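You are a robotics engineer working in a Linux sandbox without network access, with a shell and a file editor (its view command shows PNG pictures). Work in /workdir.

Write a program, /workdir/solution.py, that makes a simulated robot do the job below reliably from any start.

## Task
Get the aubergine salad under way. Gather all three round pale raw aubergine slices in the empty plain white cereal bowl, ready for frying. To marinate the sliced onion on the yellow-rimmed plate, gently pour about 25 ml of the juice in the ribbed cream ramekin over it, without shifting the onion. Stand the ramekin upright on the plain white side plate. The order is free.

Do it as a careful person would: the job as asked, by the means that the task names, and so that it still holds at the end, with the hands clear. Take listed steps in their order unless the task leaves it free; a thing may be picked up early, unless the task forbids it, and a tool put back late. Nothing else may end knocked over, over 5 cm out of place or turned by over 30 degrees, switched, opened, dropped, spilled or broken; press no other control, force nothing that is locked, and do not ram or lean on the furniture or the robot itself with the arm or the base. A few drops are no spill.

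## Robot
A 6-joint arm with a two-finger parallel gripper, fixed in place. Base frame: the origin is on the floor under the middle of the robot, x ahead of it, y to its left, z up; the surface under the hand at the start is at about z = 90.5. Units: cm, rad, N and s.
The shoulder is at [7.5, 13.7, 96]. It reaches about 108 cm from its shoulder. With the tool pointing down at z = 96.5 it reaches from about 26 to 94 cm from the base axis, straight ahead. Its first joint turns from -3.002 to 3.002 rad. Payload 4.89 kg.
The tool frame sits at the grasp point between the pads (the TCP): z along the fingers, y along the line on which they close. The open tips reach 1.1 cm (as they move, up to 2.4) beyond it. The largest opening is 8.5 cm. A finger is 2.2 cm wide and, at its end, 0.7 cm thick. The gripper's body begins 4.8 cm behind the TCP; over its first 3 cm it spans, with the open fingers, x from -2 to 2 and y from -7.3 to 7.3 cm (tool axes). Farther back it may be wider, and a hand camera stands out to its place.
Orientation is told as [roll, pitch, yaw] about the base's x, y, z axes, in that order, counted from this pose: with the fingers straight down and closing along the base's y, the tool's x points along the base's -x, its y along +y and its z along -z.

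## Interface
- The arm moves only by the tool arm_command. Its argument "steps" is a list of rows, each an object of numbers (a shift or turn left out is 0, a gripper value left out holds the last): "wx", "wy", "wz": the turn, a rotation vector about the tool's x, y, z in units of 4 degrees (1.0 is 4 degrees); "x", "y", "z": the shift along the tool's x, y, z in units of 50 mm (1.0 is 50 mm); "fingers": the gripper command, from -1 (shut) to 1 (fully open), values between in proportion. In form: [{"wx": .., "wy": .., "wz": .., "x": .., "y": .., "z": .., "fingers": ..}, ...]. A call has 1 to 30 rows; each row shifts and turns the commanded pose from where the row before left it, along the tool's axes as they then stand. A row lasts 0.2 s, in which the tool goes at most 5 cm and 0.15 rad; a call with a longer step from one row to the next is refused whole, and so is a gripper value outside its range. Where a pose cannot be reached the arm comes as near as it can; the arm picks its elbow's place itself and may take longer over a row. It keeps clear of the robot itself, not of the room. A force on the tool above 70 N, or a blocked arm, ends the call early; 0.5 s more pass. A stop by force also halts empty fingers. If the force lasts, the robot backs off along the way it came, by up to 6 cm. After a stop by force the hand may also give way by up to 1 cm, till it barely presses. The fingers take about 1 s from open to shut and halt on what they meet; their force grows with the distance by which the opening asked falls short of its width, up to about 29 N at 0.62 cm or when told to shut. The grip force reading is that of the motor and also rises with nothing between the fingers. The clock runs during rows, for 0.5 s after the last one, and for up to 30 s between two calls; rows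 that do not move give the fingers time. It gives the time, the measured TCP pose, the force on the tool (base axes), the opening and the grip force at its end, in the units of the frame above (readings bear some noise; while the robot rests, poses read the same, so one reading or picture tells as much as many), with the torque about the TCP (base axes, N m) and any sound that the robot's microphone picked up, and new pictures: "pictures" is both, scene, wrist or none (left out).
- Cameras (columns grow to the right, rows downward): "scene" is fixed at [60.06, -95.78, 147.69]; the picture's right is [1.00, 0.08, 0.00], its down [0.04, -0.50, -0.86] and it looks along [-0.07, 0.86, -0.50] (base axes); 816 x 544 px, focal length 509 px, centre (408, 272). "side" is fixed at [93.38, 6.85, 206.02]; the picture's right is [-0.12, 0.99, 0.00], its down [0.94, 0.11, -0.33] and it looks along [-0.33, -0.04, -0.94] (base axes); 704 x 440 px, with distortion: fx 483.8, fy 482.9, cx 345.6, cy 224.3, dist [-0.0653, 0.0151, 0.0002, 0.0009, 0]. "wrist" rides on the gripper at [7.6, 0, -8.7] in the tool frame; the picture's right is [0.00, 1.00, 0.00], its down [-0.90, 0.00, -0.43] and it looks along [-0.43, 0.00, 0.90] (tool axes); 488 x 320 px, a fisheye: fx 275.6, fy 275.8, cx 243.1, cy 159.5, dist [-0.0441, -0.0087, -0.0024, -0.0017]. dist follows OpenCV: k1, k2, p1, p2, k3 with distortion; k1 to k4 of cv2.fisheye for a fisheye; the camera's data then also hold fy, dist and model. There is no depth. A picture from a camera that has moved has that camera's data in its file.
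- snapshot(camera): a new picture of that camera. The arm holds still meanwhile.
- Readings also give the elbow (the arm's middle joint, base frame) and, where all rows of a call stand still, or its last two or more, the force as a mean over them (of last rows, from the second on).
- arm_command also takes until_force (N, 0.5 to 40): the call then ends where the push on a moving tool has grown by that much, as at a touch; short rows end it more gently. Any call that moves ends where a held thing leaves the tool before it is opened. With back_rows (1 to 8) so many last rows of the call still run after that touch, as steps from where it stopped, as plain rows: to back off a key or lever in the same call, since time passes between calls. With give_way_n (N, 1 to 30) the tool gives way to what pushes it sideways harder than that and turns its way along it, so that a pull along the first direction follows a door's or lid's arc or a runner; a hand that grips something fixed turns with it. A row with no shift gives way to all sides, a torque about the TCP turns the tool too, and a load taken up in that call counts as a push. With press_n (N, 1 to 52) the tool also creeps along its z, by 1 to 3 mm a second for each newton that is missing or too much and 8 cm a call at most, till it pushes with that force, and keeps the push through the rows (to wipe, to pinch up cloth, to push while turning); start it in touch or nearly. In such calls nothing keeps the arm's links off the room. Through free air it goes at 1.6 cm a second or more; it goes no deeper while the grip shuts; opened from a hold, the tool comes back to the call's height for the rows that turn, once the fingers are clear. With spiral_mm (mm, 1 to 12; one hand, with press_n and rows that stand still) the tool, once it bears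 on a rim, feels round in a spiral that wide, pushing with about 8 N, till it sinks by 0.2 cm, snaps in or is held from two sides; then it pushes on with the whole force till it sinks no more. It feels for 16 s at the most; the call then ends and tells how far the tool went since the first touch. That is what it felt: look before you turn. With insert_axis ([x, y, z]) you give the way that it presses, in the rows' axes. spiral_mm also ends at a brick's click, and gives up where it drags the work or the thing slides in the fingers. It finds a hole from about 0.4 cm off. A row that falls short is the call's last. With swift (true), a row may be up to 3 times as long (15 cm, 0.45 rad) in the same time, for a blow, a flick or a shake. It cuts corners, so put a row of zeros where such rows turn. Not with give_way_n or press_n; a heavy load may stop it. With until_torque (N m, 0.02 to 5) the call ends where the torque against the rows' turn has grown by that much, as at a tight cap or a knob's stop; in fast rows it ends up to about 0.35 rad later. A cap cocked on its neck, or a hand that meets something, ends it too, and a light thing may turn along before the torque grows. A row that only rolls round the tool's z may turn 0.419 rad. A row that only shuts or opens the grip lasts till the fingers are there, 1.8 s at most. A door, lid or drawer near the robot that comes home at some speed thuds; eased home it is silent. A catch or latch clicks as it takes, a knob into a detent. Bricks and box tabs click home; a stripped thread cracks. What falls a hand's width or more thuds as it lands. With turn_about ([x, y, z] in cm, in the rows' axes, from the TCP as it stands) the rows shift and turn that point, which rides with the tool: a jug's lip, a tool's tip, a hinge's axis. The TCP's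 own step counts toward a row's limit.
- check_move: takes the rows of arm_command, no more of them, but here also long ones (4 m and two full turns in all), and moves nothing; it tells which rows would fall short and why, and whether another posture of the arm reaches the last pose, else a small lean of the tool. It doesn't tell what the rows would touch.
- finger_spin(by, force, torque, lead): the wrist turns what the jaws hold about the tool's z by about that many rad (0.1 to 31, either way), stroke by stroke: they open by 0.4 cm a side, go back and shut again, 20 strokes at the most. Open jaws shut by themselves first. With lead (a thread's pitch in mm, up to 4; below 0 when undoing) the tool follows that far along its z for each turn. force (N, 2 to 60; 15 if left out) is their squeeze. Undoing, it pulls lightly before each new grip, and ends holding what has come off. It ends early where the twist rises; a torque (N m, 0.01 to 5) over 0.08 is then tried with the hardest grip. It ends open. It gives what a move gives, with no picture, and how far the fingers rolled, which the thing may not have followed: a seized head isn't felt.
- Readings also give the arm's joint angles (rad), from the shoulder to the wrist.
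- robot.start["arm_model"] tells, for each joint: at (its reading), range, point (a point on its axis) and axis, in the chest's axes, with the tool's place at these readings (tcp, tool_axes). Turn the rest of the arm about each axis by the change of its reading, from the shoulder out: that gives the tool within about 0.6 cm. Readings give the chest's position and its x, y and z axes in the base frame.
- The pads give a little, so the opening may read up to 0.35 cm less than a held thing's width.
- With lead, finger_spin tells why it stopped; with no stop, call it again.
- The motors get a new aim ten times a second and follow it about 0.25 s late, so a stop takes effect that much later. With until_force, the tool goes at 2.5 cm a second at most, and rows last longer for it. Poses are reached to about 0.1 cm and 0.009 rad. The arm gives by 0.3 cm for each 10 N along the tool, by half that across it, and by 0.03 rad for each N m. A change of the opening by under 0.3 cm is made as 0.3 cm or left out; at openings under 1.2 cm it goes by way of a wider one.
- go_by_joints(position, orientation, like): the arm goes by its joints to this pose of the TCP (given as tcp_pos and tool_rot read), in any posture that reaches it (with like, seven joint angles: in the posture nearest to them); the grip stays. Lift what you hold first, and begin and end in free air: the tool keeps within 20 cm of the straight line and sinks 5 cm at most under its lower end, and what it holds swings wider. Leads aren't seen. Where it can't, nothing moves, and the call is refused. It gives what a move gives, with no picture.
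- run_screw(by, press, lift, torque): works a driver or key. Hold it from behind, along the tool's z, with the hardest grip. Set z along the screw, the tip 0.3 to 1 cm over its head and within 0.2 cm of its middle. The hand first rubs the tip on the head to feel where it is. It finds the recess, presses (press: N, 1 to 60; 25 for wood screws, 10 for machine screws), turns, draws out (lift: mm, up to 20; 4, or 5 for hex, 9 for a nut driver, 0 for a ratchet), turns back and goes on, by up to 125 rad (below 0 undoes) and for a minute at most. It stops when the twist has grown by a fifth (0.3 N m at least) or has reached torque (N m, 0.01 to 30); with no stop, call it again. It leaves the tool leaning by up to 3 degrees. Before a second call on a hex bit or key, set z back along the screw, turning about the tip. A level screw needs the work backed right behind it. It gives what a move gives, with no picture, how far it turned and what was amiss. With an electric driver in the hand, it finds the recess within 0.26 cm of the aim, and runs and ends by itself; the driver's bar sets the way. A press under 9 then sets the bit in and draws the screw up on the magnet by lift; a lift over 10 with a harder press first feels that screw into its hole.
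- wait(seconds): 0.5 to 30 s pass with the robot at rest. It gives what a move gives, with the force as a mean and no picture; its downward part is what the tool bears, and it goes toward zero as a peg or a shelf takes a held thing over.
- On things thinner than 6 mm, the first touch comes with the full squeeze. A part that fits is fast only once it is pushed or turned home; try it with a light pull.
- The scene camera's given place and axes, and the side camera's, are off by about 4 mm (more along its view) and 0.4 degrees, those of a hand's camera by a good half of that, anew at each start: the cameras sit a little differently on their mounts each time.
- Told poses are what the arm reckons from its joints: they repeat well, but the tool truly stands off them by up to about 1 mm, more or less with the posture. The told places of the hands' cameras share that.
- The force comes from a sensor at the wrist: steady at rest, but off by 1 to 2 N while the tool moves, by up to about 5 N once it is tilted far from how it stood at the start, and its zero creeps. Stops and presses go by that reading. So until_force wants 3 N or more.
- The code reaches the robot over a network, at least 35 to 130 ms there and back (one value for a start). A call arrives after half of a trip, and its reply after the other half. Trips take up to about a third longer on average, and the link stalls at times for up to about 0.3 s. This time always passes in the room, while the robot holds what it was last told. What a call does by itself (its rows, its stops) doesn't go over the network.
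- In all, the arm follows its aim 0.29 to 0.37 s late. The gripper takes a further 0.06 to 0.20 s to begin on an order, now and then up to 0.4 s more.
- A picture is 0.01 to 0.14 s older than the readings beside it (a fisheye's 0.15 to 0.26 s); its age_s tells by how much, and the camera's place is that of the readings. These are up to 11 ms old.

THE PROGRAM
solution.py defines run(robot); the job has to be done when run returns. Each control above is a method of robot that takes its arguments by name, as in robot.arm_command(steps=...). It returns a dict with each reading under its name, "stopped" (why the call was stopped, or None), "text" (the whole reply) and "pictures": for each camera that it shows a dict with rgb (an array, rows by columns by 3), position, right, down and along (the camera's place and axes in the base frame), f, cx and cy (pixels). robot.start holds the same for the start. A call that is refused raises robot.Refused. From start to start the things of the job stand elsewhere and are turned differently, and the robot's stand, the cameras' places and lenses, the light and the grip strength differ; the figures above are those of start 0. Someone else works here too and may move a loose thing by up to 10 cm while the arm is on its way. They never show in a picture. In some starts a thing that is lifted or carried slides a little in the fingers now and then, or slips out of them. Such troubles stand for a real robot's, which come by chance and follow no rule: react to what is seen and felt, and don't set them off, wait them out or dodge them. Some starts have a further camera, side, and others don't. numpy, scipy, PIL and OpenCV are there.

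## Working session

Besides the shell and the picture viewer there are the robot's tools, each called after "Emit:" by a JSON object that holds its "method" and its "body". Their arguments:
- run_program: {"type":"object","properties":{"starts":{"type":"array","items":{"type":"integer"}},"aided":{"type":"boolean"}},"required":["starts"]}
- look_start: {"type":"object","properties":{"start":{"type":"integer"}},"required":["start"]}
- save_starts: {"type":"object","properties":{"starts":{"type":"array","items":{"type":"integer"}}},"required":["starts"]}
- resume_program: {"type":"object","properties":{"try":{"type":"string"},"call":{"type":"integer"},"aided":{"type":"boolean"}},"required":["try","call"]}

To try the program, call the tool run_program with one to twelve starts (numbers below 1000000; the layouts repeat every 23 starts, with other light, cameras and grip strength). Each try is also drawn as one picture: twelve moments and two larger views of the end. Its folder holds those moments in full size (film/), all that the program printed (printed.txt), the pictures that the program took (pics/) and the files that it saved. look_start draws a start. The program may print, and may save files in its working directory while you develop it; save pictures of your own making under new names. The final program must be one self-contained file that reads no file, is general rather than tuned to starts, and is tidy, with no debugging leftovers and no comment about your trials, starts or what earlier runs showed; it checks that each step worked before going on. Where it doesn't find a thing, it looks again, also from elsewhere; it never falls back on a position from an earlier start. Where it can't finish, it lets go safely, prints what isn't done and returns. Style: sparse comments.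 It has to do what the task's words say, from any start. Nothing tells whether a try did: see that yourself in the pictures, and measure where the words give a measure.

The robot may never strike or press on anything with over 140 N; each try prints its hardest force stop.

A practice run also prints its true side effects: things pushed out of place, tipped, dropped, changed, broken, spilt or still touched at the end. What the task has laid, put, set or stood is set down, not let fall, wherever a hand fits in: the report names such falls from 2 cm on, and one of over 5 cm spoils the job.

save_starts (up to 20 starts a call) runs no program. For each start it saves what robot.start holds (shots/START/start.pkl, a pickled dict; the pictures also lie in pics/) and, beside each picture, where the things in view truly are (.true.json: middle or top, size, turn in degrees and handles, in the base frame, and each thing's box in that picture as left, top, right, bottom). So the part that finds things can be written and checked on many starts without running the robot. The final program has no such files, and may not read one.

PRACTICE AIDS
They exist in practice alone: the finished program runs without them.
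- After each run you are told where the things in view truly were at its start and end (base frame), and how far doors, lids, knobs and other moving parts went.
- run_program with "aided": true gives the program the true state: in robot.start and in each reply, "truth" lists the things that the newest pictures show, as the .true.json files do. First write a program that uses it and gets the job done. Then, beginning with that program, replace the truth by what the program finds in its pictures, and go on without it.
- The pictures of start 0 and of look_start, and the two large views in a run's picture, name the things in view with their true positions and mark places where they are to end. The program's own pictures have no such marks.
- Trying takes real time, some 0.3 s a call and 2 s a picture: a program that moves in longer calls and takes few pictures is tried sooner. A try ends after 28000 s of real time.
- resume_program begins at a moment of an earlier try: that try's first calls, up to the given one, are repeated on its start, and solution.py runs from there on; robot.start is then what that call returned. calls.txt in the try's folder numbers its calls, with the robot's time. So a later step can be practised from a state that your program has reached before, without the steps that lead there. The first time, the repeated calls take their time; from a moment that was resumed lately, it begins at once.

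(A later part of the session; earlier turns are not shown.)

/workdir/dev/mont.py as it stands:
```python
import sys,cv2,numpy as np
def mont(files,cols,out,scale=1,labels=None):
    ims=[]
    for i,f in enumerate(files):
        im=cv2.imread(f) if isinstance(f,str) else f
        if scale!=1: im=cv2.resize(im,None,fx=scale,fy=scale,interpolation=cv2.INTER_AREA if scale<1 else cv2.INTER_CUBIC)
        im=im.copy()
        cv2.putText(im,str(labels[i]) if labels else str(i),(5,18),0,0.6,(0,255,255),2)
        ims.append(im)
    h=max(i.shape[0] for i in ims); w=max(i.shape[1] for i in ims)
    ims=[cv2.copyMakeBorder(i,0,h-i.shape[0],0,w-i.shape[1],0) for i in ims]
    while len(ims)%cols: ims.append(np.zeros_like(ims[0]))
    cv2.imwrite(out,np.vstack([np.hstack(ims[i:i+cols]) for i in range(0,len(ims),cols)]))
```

View /workdir/dev/side0.png

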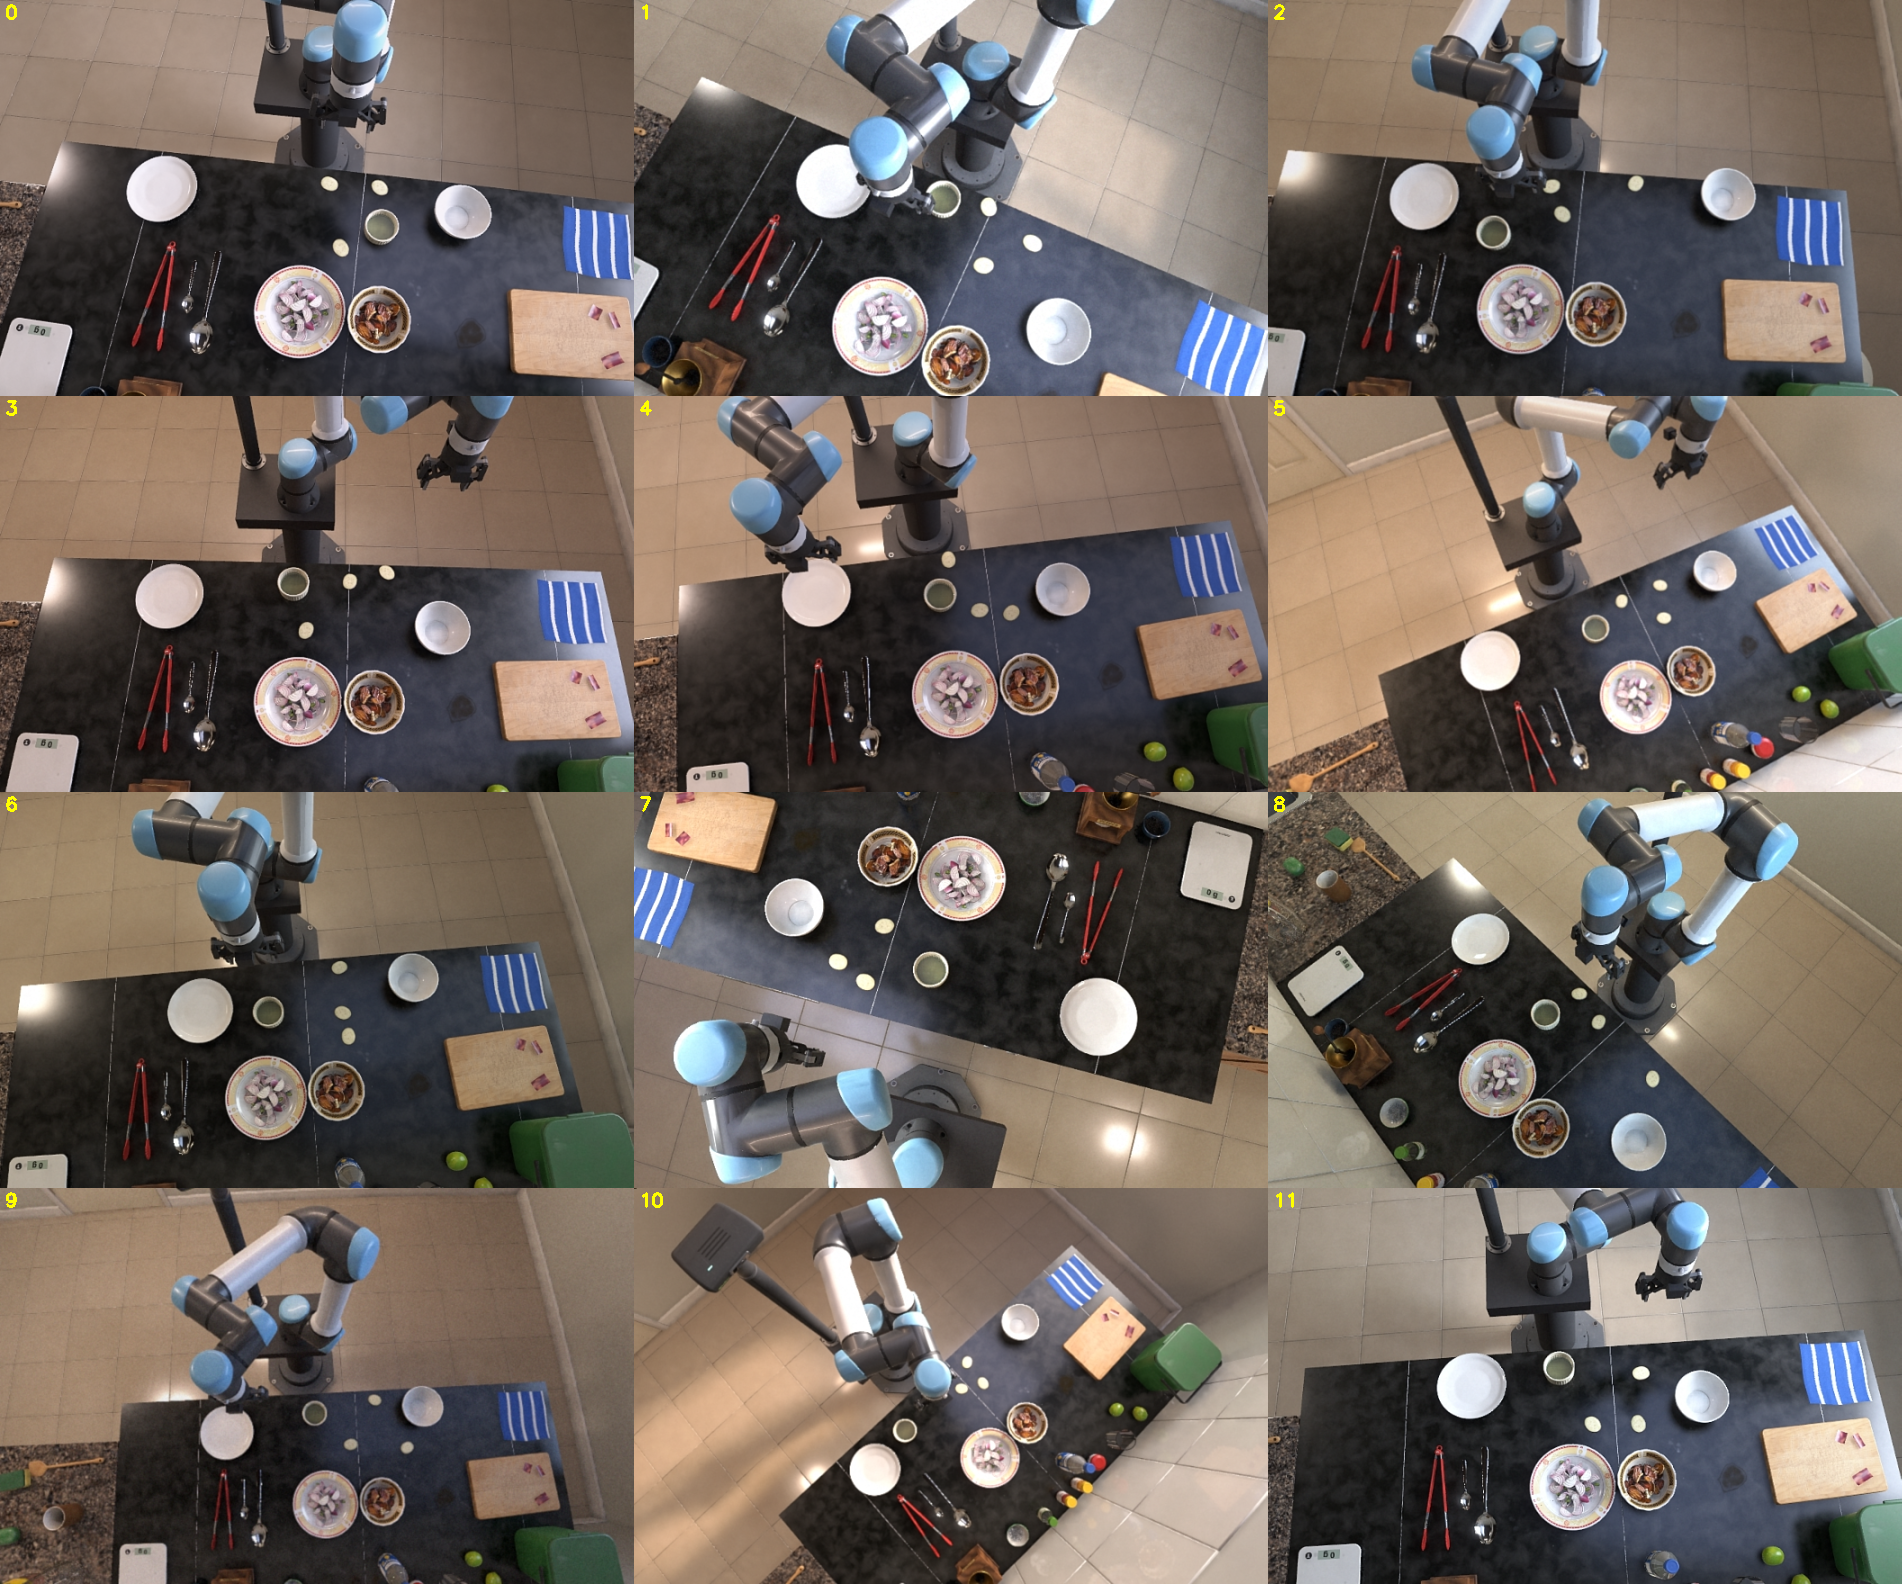

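View /workdir/dev/wrist0.png

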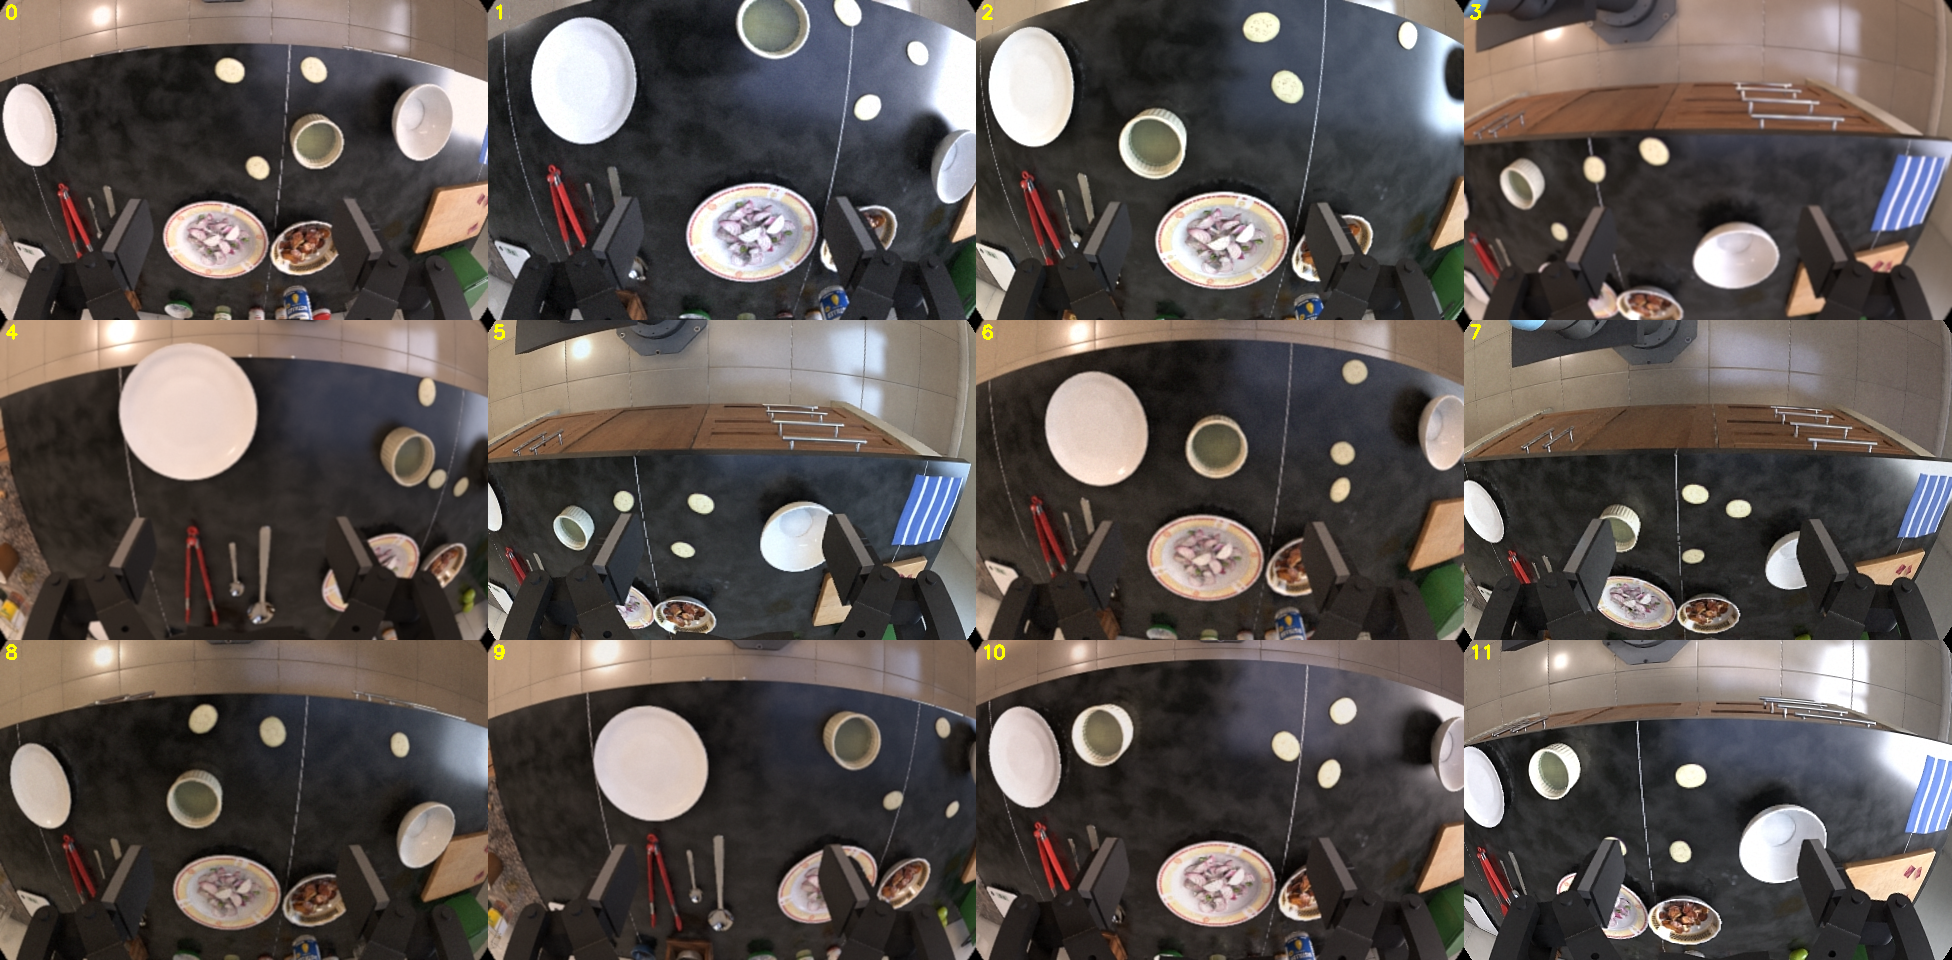

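View /workdir/dev/scene0.png

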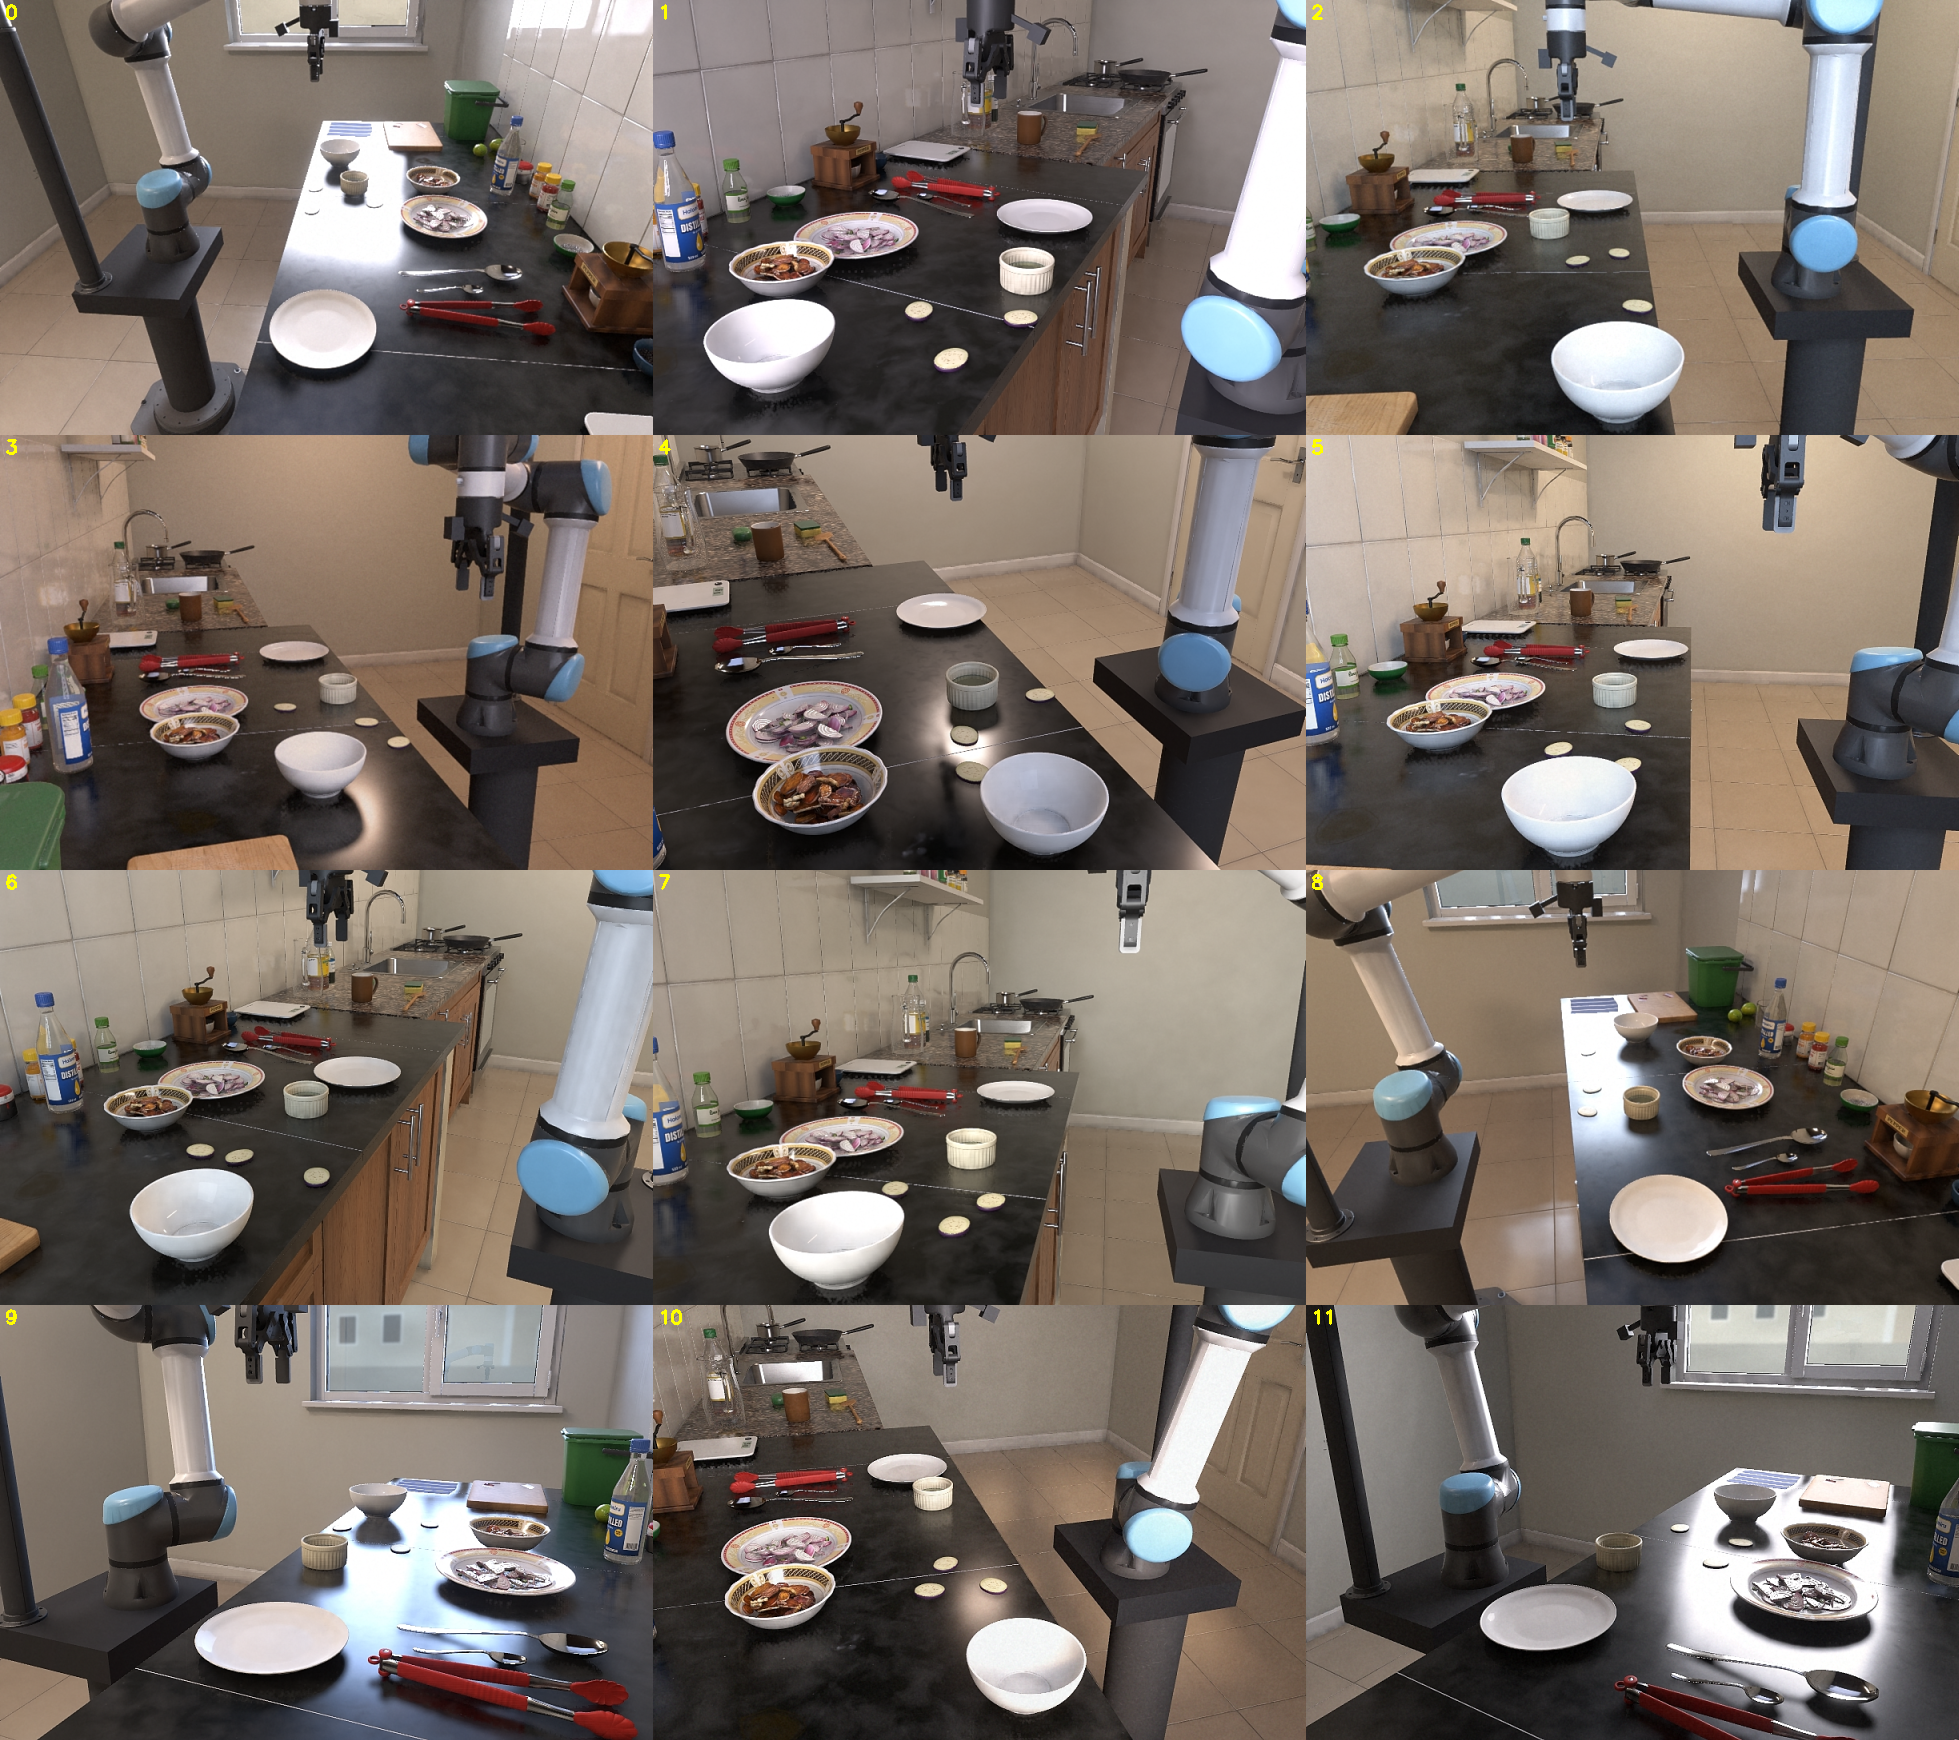

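```bash
cd /workdir; cat > dev/base.py <<'E'
import numpy as np, cv2, pickle
from scipy.spatial.transform import Rotation as Rot
R0=np.diag([-1.,1,-1])
def Rz(a): return Rot.from_rotvec([0,0,a]).as_matrix()
def Ry(a): return Rot.from_rotvec([0,a,0]).as_matrix()
def Rx(a): return Rot.from_rotvec([a,0,0]).as_matrix()
def tip(w): return 1.1+np.sqrt(5.75**2-(3.7-(8.5-w)/2)**2)-4.4
class Arm:
    def __init__(s,robot):
        s.r=robot; s.last=robot.start; s.log=[]
    @property
    def p(s): return np.array(s.last['tcp_pos'],float)
    @property
    def R(s): return Rot.from_euler('xyz',s.last['tool_rot']).as_matrix()@R0
    def show(s,tag=''):
        l=s.last
        print(tag,'t',l['time_s'],'p',l['tcp_pos'],'rot',l['tool_rot'],'F',l['force'],'T',l['wrist_torque'],'w',l['gripper_width'],l['finger_force'],l['stopped'])
    def cmd(s,rows,**k):
        s.last=s.r.arm_command(steps=rows,**k); return s.last
    def go(s,p,R=None,step=4.0,turn=0.12,fingers=None,**k):
        R=s.R if R is None else R
        p=np.array(p,float); p0=s.p; Ra=s.R
        w=Rot.from_matrix(Ra.T@R).as_rotvec()
        n=int(max(1,np.ceil(np.linalg.norm(p-p0)/step),np.ceil(np.linalg.norm(w)/turn)))
        rows=[]
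        for i in range(n):
            Ri=Ra@Rot.from_rotvec(w*i/n).as_matrix()
            d=Ri.T@(p-p0)/n/5; ww=w/n/np.radians(4)
            row=dict(x=float(d[0]),y=float(d[1]),z=float(d[2]),wx=float(ww[0]),wy=float(ww[1]),wz=float(ww[2]))
            if fingers is not None: row['fingers']=fingers
            rows.append(row)
        for i in range(0,n,30):
            s.cmd(rows[i:i+30],**k)
            if s.last['stopped']: break
        return s.last
    def snap(s,cam='wrist',tag=None):
        r=s.r.snapshot(camera=cam)
        pic=r['pictures'][cam]
        s.log.append(dict(tag=tag,cam=cam,pic=pic,state={k:v for k,v in s.last.items() if k!='pictures'},truth=r.get('truth')))
        return pic
    def wait(s,t):
        s.last=s.r.wait(seconds=t); return s.last
    def save(s):
        pickle.dump(s.log,open('log.pkl','wb'))
def truth(robot,name):
    T=robot.start['truth']
    T=T['things'] if isinstance(T,dict) else T
    return [t for t in T if t['name']==name]
CAM=np.array([7.6,0,-8.7]); CAMTILT=np.arctan2(0.4306,0.9026)
def look(a,target,h,yaw=0,lean=0):
    R=Rz(yaw)@Ry(CAMTILT-lean)@R0
    along=R@np.array([-np.sin(CAMTILT),0,np.cos(CAMTILT)])
    c=np.array(target,float)-h*along
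    a.go(c-R@CAM,R)
E
cat > dev/e1.py <<'E'
def run(robot):
    a=Arm(robot)
    print(robot.start['truth'])
    print([m for m in dir(robot) if not m.startswith('_')])
    ram=np.array(truth(robot,'ramekin')[0]['centre'])
    for i in range(6):
        a.wait(0.5); a.show('w.5')
    for i in range(6):
        a.wait(3); a.show('w3')
    for i in range(4):
        a.wait(15); a.show('w15')
    print(a.last['text'])
    top=np.array([ram[0],ram[1],95.1])
    look(a,top,25); a.show(); a.snap(tag='r25')
    look(a,top,15); a.show(); a.snap(tag='r15')
    look(a,top,16,lean=0.45); a.show(); a.snap(tag='r16l')
    look(a,top,18,lean=0.8); a.show(); a.snap(tag='r18l')
    a.snap('scene')
    r=robot.snapshot(camera='wrist'); print({k:v for k,v in r.items() if k!='pictures'})
    a.go([50,8,125],R0); a.show()
    for n in ['cereal bowl','yellow-rimmed plate','side plate','raw aubergine slice']:
        c=truth(robot,n)[0]['centre']
        look(a,c,32); a.show(n); a.snap(tag=n)
    a.save()
E
cat dev/base.py dev/e1.py > solution.py
```

```text
(no output)
```

Emit:
{"method": "run_program", "body": {"starts": [0], "aided": true}}

```text
start 0: the program ran to its end; ended at 112 s after 35 calls; force stops 0; side effects: none; picture: runs/003_start0/film.png
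truly, at the start (base frame, cm): raw aubergine slice middle [46.2, 21.0, 90.8], turned 56.0 degrees; cereal bowl middle [52.8, 42.7, 93.9], turned -66.0 degrees; raw aubergine slice middle [64.9, 11.7, 90.8], turned -143.0 degrees; raw aubergine slice middle [46.7, 6.7, 90.8], turned -112.0 degrees; ramekin middle [58.5, 21.8, 92.8], turned 179.0 degrees; yellow-rimmed plate middle [82.8, 2.8, 91.8], turned -90.0 degrees; side plate middle [54.1, -40.0, 91.5], turned 138.0 degrees
truly, at the end (base frame, cm): raw aubergine slice middle [46.2, 21.0, 90.8], turned 56.0 degrees; cereal bowl middle [52.8, 42.7, 93.9], turned -66.0 degrees; raw aubergine slice middle [64.9, 11.7, 90.8], turned -143.0 degrees; raw aubergine slice middle [46.7, 6.7, 90.8], turned -112.0 degrees; ramekin middle [58.5, 21.8, 92.8], turned 179.0 degrees; yellow-rimmed plate middle [82.8, 2.8, 91.8], turned -90.0 degrees; side plate middle [54.1, -40.0, 91.5], turned 138.0 degrees; fried aubergine slice middle [79.0, 21.6, 92.3], turned -44.0 degrees; fried aubergine strip middle [79.4, 24.8, 93.2], turned -106.0 degrees; fried aubergine slice middle [79.8, 26.5, 93.3], turned -52.0 degrees; fried aubergine slice middle [80.0, 23.7, 93.0], turned 167.0 degrees; fried aubergine strip middle [80.4, 25.4, 93.3], turned -119.0 degrees; fried aubergine slice middle [80.1, 18.9, 92.5], turned -46.0 degrees; fried aubergine slice middle [81.2, 20.5, 93.6], turned 171.0 degrees; fried aubergine strip middle [80.9, 18.9, 92.4], turned -44.0 degrees; fried aubergine strip middle [81.9, 20.9, 93.9], turned 142.0 degrees
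1]}, {'name': 'raw aubergine slice', 'centre': [46.7, 6.7, 90.8], 'size': [5.1, 4.1, 0.6], 'yaw': -112.0, 'tilt': 0, 'foot_top_z': [90.5, 91.1]}, {'name': 'ramekin', 'centre': [58.5, 21.8, 92.8], 'size': [9.0, 8.8, 4.6], 'yaw': 179.0, 'tilt': 0, 'foot_top_z': [90.5, 95.1]}, {'name': 'yellow-rimmed plate', 'centre': [82.8, 2.8, 91.8], 'size': [23.2, 23.2, 2.6], 'yaw': -90.0, 'tilt': 0, 'foot_top_z': [90.5, 93.1]}, {'name': 'side plate', 'centre': [54.1, -40.0, 91.5], 'size': [20.0, 19.7, 2.0], 'yaw': 138.0, 'tilt': 0, 'foot_top_z': [90.5, 92.5]}, {'name': 'fried aubergine slice', 'centre': [79.0, 21.6, 92.3], 'size': [2.1, 1.6, 0.5], 'yaw': -44.0, 'tilt': 27, 'foot_top_z': [91.6, 93.1]}, {'name': 'fried aubergine strip', 'centre': [79.4, 24.8, 93.2], 'size': [3.4, 0.9, 0.7], 'yaw': -106.0, 'tilt': 54, 'foot_top_z': [92.3, 94.1]}, {'name': 'fried aubergine slice', 'centre': [80.0, 23.7, 93.0], 'size': [3.6, 2.6, 1.0], 'yaw': 167.0, 'tilt': 19, 'foot_top_z': [91.8, 94.2]}, {'name': 'fried aubergine slice', 'centre': [79.8, 26.5, 93.3], 'size': [3.2, 3.0, 0.9], 'yaw': -52.0, 'tilt': 33, 'foot_top_z': [91.9, 94.6]}, {'name': 'fried aubergine slice', 'centre': [80.1, 18.9, 92.5], 'size': [2.6, 1.5, 0.5], 'yaw': -46.0, 'tilt': 64, 'foot_top_z': [91.6, 93.4]}, {'name': 'fried aubergine strip', 'centre': [80.4, 25.4, 93.3], 'size': [1.9, 0.5, 0.4], 'yaw': -119.0, 'tilt': 51, 'foot_top_z': [92.9, 93.8]}, {'name': 'fried aubergine slice', 'centre': [81.2, 20.5, 93.6], 'size': [4.0, 2.6, 0.5], 'yaw': 171.0, 'tilt': 10, 'foot_top_z': [93.0, 94.2]}, {'name': 'fried aubergine strip', 'centre': [80.9, 18.9, 92.4], 'size': [2.4, 0.3, 0.7], 'yaw': -44.0, 'tilt': 31, 'foot_top_z': [91.8, 92.9]}, {'name': 'fried aubergine strip', 'centre': [81.9, 20.9, 93.9], 'size': [3.2, 0.7, 0.6], 'yaw':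 142.0, 'tilt': 14, 'foot_top_z': [93.5, 94.3]}]}
 t 98.8 p [50.03, 8.03, 124.96] rot [0.0, -0.005, 0.0] F [-0.9, 0.2, -0.4] T [-0.02, -0.13, -0.01] w 8.52 0.1 None
cereal bowl t 101.5 p [55.85, 42.73, 114.74] rot [-0.002, 0.447, 0.003] F [-0.4, -1.0, 1.1] T [0.1, -0.16, -0.06] w 8.52 0.0 None
yellow-rimmed plate t 104.0 p [71.94, 20.96, 113.5] rot [0.002, 0.447, 0.004] F [-0.7, -0.5, 0.7] T [0.01, -0.15, -0.03] w 8.52 0.1 None
side plate t 108.2 p [56.97, -39.94, 112.25] rot [0.0, 0.447, -0.007] F [-1.0, -0.4, 0.7] T [0.02, -0.16, -0.03] w 8.52 0.1 None
raw aubergine slice t 112.2 p [49.14, 21.11, 111.81] rot [-0.001, 0.44, 0.004] F [-0.3, -0.7, 0.6] T [0.06, -0.12, -0.04] w 8.52 0.1 None
```

```bash
cd /workdir; ls runs/003_start0 runs/003_start0/*; cut -c1-420 runs/003_start0/printed.txt; head -50 runs/003_start0/calls.txt | cut -c1-200
```

```text
runs/003_start0/calls.txt
runs/003_start0/film.png
runs/003_start0/log.pkl
runs/003_start0/printed.txt
runs/003_start0/solution.py

runs/003_start0:
calls.txt
film
film.png
log.pkl
pics
printed.txt
solution.py

runs/003_start0/film:
00_0s.png
01_5s.png
02_14s.png
03_28s.png
04_43s.png
05_59s.png
06_74s.png
07_90s.png
08_95s.png
09_104s.png
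10_112s.png
11_112s.png

runs/003_start0/pics:
000_scene.json
000_scene.png
000_side.json
000_side.png
000_wrist.json
000_wrist.png
026_wrist.json
026_wrist.png
028_wrist.json
028_wrist.png
031_wrist.json
031_wrist.png
033_wrist.json
033_wrist.png
034_scene.json
034_scene.png
035_wrist.json
035_wrist.png
038_wrist.json
038_wrist.png
041_wrist.json
041_wrist.png
043_wrist.json
043_wrist.png
046_wrist.json
046_wrist.png
[{'name': 'raw aubergine slice', 'centre': [46.2, 21.0, 90.8], 'size': [5.2, 4.2, 0.6], 'yaw': 56.0, 'tilt': 0, 'foot_top_z': [90.5, 91.1]}, {'name': 'cereal bowl', 'centre': [52.8, 42.7, 93.9], 'size': [15.0, 14.8, 6.8], 'yaw': -66.0, 'tilt': 0, 'foot_top_z': [90.5, 97.3]}, {'name': 'raw aubergine slice', 'centre': [64.9, 11.7, 90.8], 'size': [5.2, 4.1, 0.6], 'yaw': -143.0, 'tilt': 0, 'foot_top_z': [90.5, 91.1]}, {'
['Refused', 'start']
w.5 t 1.1 p [48.59, 8.76, 128.46] rot [0.0, 0.0, 0.0] F [0.3, -0.2, 0.0] T [0.03, 0.04, 0.01] w 8.52 0.1 None
w.5 t 2.1 p [48.59, 8.76, 128.46] rot [0.0, 0.0, 0.0] F [0.2, 0.0, -0.4] T [-0.01, 0.03, 0.0] w 8.52 0.0 None
w.5 t 3.2 p [48.59, 8.76, 128.46] rot [0.0, 0.0, 0.0] F [0.2, 0.1, 0.1] T [-0.02, 0.02, 0.01] w 8.52 0.1 None
w.5 t 4.3 p [48.59, 8.76, 128.46] rot [0.0, 0.0, 0.0] F [-0.1, 0.1, -0.3] T [-0.02, -0.02, 0.01] w 8.52 0.0 None
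w.5 t 5.3 p [48.59, 8.76, 128.46] rot [0.0, 0.0, 0.0] F [0.3, 0.3, -0.2] T [-0.05, 0.04, 0.01] w 8.52 0.1 None
w.5 t 6.4 p [48.59, 8.76, 128.46] rot [0.0, 0.0, 0.0] F [0.3, 0.4, -0.2] T [-0.07, 0.04, 0.01] w 8.52 0.1 None
w3 t 9.9 p [48.59, 8.76, 128.46] rot [0.0, 0.0, 0.0] F [0.5, 0.0, -0.1] T [0.0, 0.08, 0.01] w 8.52 0.1 None
w3 t 13.5 p [48.59, 8.76, 128.46] rot [0.0, 0.0, 0.0] F [0.1, 0.0, 0.0] T [0.0, 0.01, 0.01] w 8.52 0.0 None
w3 t 17.1 p [48.59, 8.76, 128.46] rot [0.0, 0.0, 0.0] F [0.3, 0.2, 0.0] T [-0.04, 0.05, 0.01] w 8.52 0.1 None
w3 t 20.6 p [48.59, 8.76, 128.46] rot [0.0, 0.0, 0.0] F [0.2, -0.1, 0.1] T [0.01, 0.03, 0.0] w 8.52 0.0 None
w3 t 24.2 p [48.59, 8.76, 128.46] rot [0.0, 0.0, 0.0] F [0.0, 0.2, -0.3] T [-0.03, 0.0, 0.0] w 8.52 0.0 None
w3 t 27.8 p [48.59, 8.76, 128.46] rot [0.0, 0.0, 0.0] F [0.2, -0.1, 0.1] T [0.02, 0.02, 0.01] w 8.52 0.0 None
w15 t 43.3 p [48.59, 8.76, 128.46] rot [0.0, 0.0, 0.0] F [-0.2, 0.2, 0.4] T [-0.04, -0.03, 0.0] w 8.52 0.0 None
w15 t 58.9 p [48.59, 8.76, 128.46] rot [0.0, 0.0, 0.0] F [-0.1, 0.3, -0.1] T [-0.04, -0.03, 0.01] w 8.52 0.1 None
w15 t 74.5 p [48.59, 8.76, 128.46] rot [0.0, 0.0, 0.0] F [-0.1, 0.1, -0.3] T [-0.02, -0.02, 0.01] w 8.52 0.1 None
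w15 t 90.0 p [48.59, 8.76, 128.46] rot [0.0, 0.0, 0.0] F [-0.3, 0.2, -0.1] T [-0.03, -0.04, 0.0] w 8.52 0.1 None
time_s: 90.0
tcp_pos: [48.59, 8.76, 128.46]
tool_rot: [0.0, 0.0, 0.0]
force: [-0.3, 0.2, -0.1]
mean force: [-0.09, 0.08, -0.17]
wrist_torque: [-0.03, -0.04, 0.0]
gripper_width: 8.52
finger_force: 0.1
joint angles: [-0.11, -0.119, 0.0, 1.312, 1.192, 1.571, -0.11]
elbow: [1.01, 1.29, 138.2]
chest position: [-0.0, -0.01, 95.99]
chest axes: [[1.0, 0.0, 0.0], [0.0, 1.0, 0.0], [0.0, 0.0, 1.0]]
 t 92.1 p [61.66, 21.85, 108.96] rot [-0.003, 0.447, 0.001] F [-0.2, -1.1, 1.0] T [0.11, -0.13, -0.06] w 8.52 0.1 None
 t 93.5 p [61.6, 21.82, 98.99] rot [-0.002, 0.447, 0.001] F [-0.3, -0.3, 1.3] T [0.0, -0.13, -0.01] w 8.52 0.0 None
 t 95.1 p [59.15, 21.77, 100.92] rot [0.003, -0.007, -0.004] F [-0.3, -0.3, 0.2] T [0.04, -0.06, -0.02] w 8.52 0.0 None
 t 96.4 p [55.71, 21.79, 102.07] rot [0.002, -0.358, -0.002] F [-1.0, 1.0, -0.1] T [-0.1, -0.12, -0.08] w 8.52 0.1 None
{'stopped': None, 'text': 'taken', 'taken': '', 'truth': [{'name': 'raw aubergine slice', 'centre': [46.2, 21.0, 90.8], 'size': [5.2, 4.2, 0.6], 'yaw': 56.0, 'tilt': 0, 'foot_top_z': [90.5, 91.1]}, {'name': 'cereal bowl', 'centre': [52.8, 42.7, 93.9], 'size': [15.0, 14.8, 6.8], 'yaw': -66.0, 'tilt': 0, 'foot_top_z': [90.5, 97.3]}, {'name': 'raw aubergine slice', 'centre': [64.9, 11.7, 90.8], 'size': [5.2, 4.1, 0.6], 
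 t 98.8 p [50.03, 8.03, 124.96] rot [0.0, -0.005, 0.0] F [-0.9, 0.2, -0.4] T [-0.02, -0.13, -0.01] w 8.52 0.1 None
cereal bowl t 101.5 p [55.85, 42.73, 114.74] rot [-0.002, 0.447, 0.003] F [-0.4, -1.0, 1.1] T [0.1, -0.16, -0.06] w 8.52 0.0 None
yellow-rimmed plate t 104.0 p [71.94, 20.96, 113.5] rot [0.002, 0.447, 0.004] F [-0.7, -0.5, 0.7] T [0.01, -0.15, -0.03] w 8.52 0.1 None
side plate t 108.2 p [56.97, -39.94, 112.25] rot [0.0, 0.447, -0.007] F [-1.0, -0.4, 0.7] T [0.02, -0.16, -0.03] w 8.52 0.1 None
raw aubergine slice t 112.2 p [49.14, 21.11, 111.81] rot [-0.001, 0.44, 0.004] F [-0.3, -0.7, 0.6] T [0.06, -0.12, -0.04] w 8.52 0.1 None
1 1.1 s wait
2 2.1 s wait
3 3.2 s wait
4 4.3 s wait
5 5.3 s wait
6 6.4 s wait
7 9.9 s wait
8 13.5 s wait
9 17.1 s wait
10 20.6 s wait
11 24.2 s wait
12 27.8 s wait
13 43.3 s wait
14 58.9 s wait
15 74.5 s wait
16 90.0 s wait
17 92.1 s arm_command
18 92.2 s snapshot
19 93.5 s arm_command
20 93.5 s snapshot
21 95.1 s arm_command
22 95.1 s snapshot
23 96.4 s arm_command
24 96.5 s snapshot
25 96.6 s snapshot
26 96.7 s snapshot
27 98.8 s arm_command
28 101.5 s arm_command
29 101.5 s snapshot
30 104.0 s arm_command
31 104.0 s snapshot
32 108.2 s arm_command
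33 108.2 s snapshot
34 112.2 s arm_command
35 112.2 s snapshot
```

```bash
cd /workdir; python3 -c "
import sys; sys.path.insert(0,'dev')
from mont import *
d='runs/003_start0/pics/'
mont([d+f'{n:03d}_wrist.png' for n in (26,28,31,33)],2,'dev/a.png',2)
mont([d+f'{n:03d}_wrist.png' for n in (38,41,43,46)],2,'dev/b.png',1.5)
"
```

```text
(no output)
```

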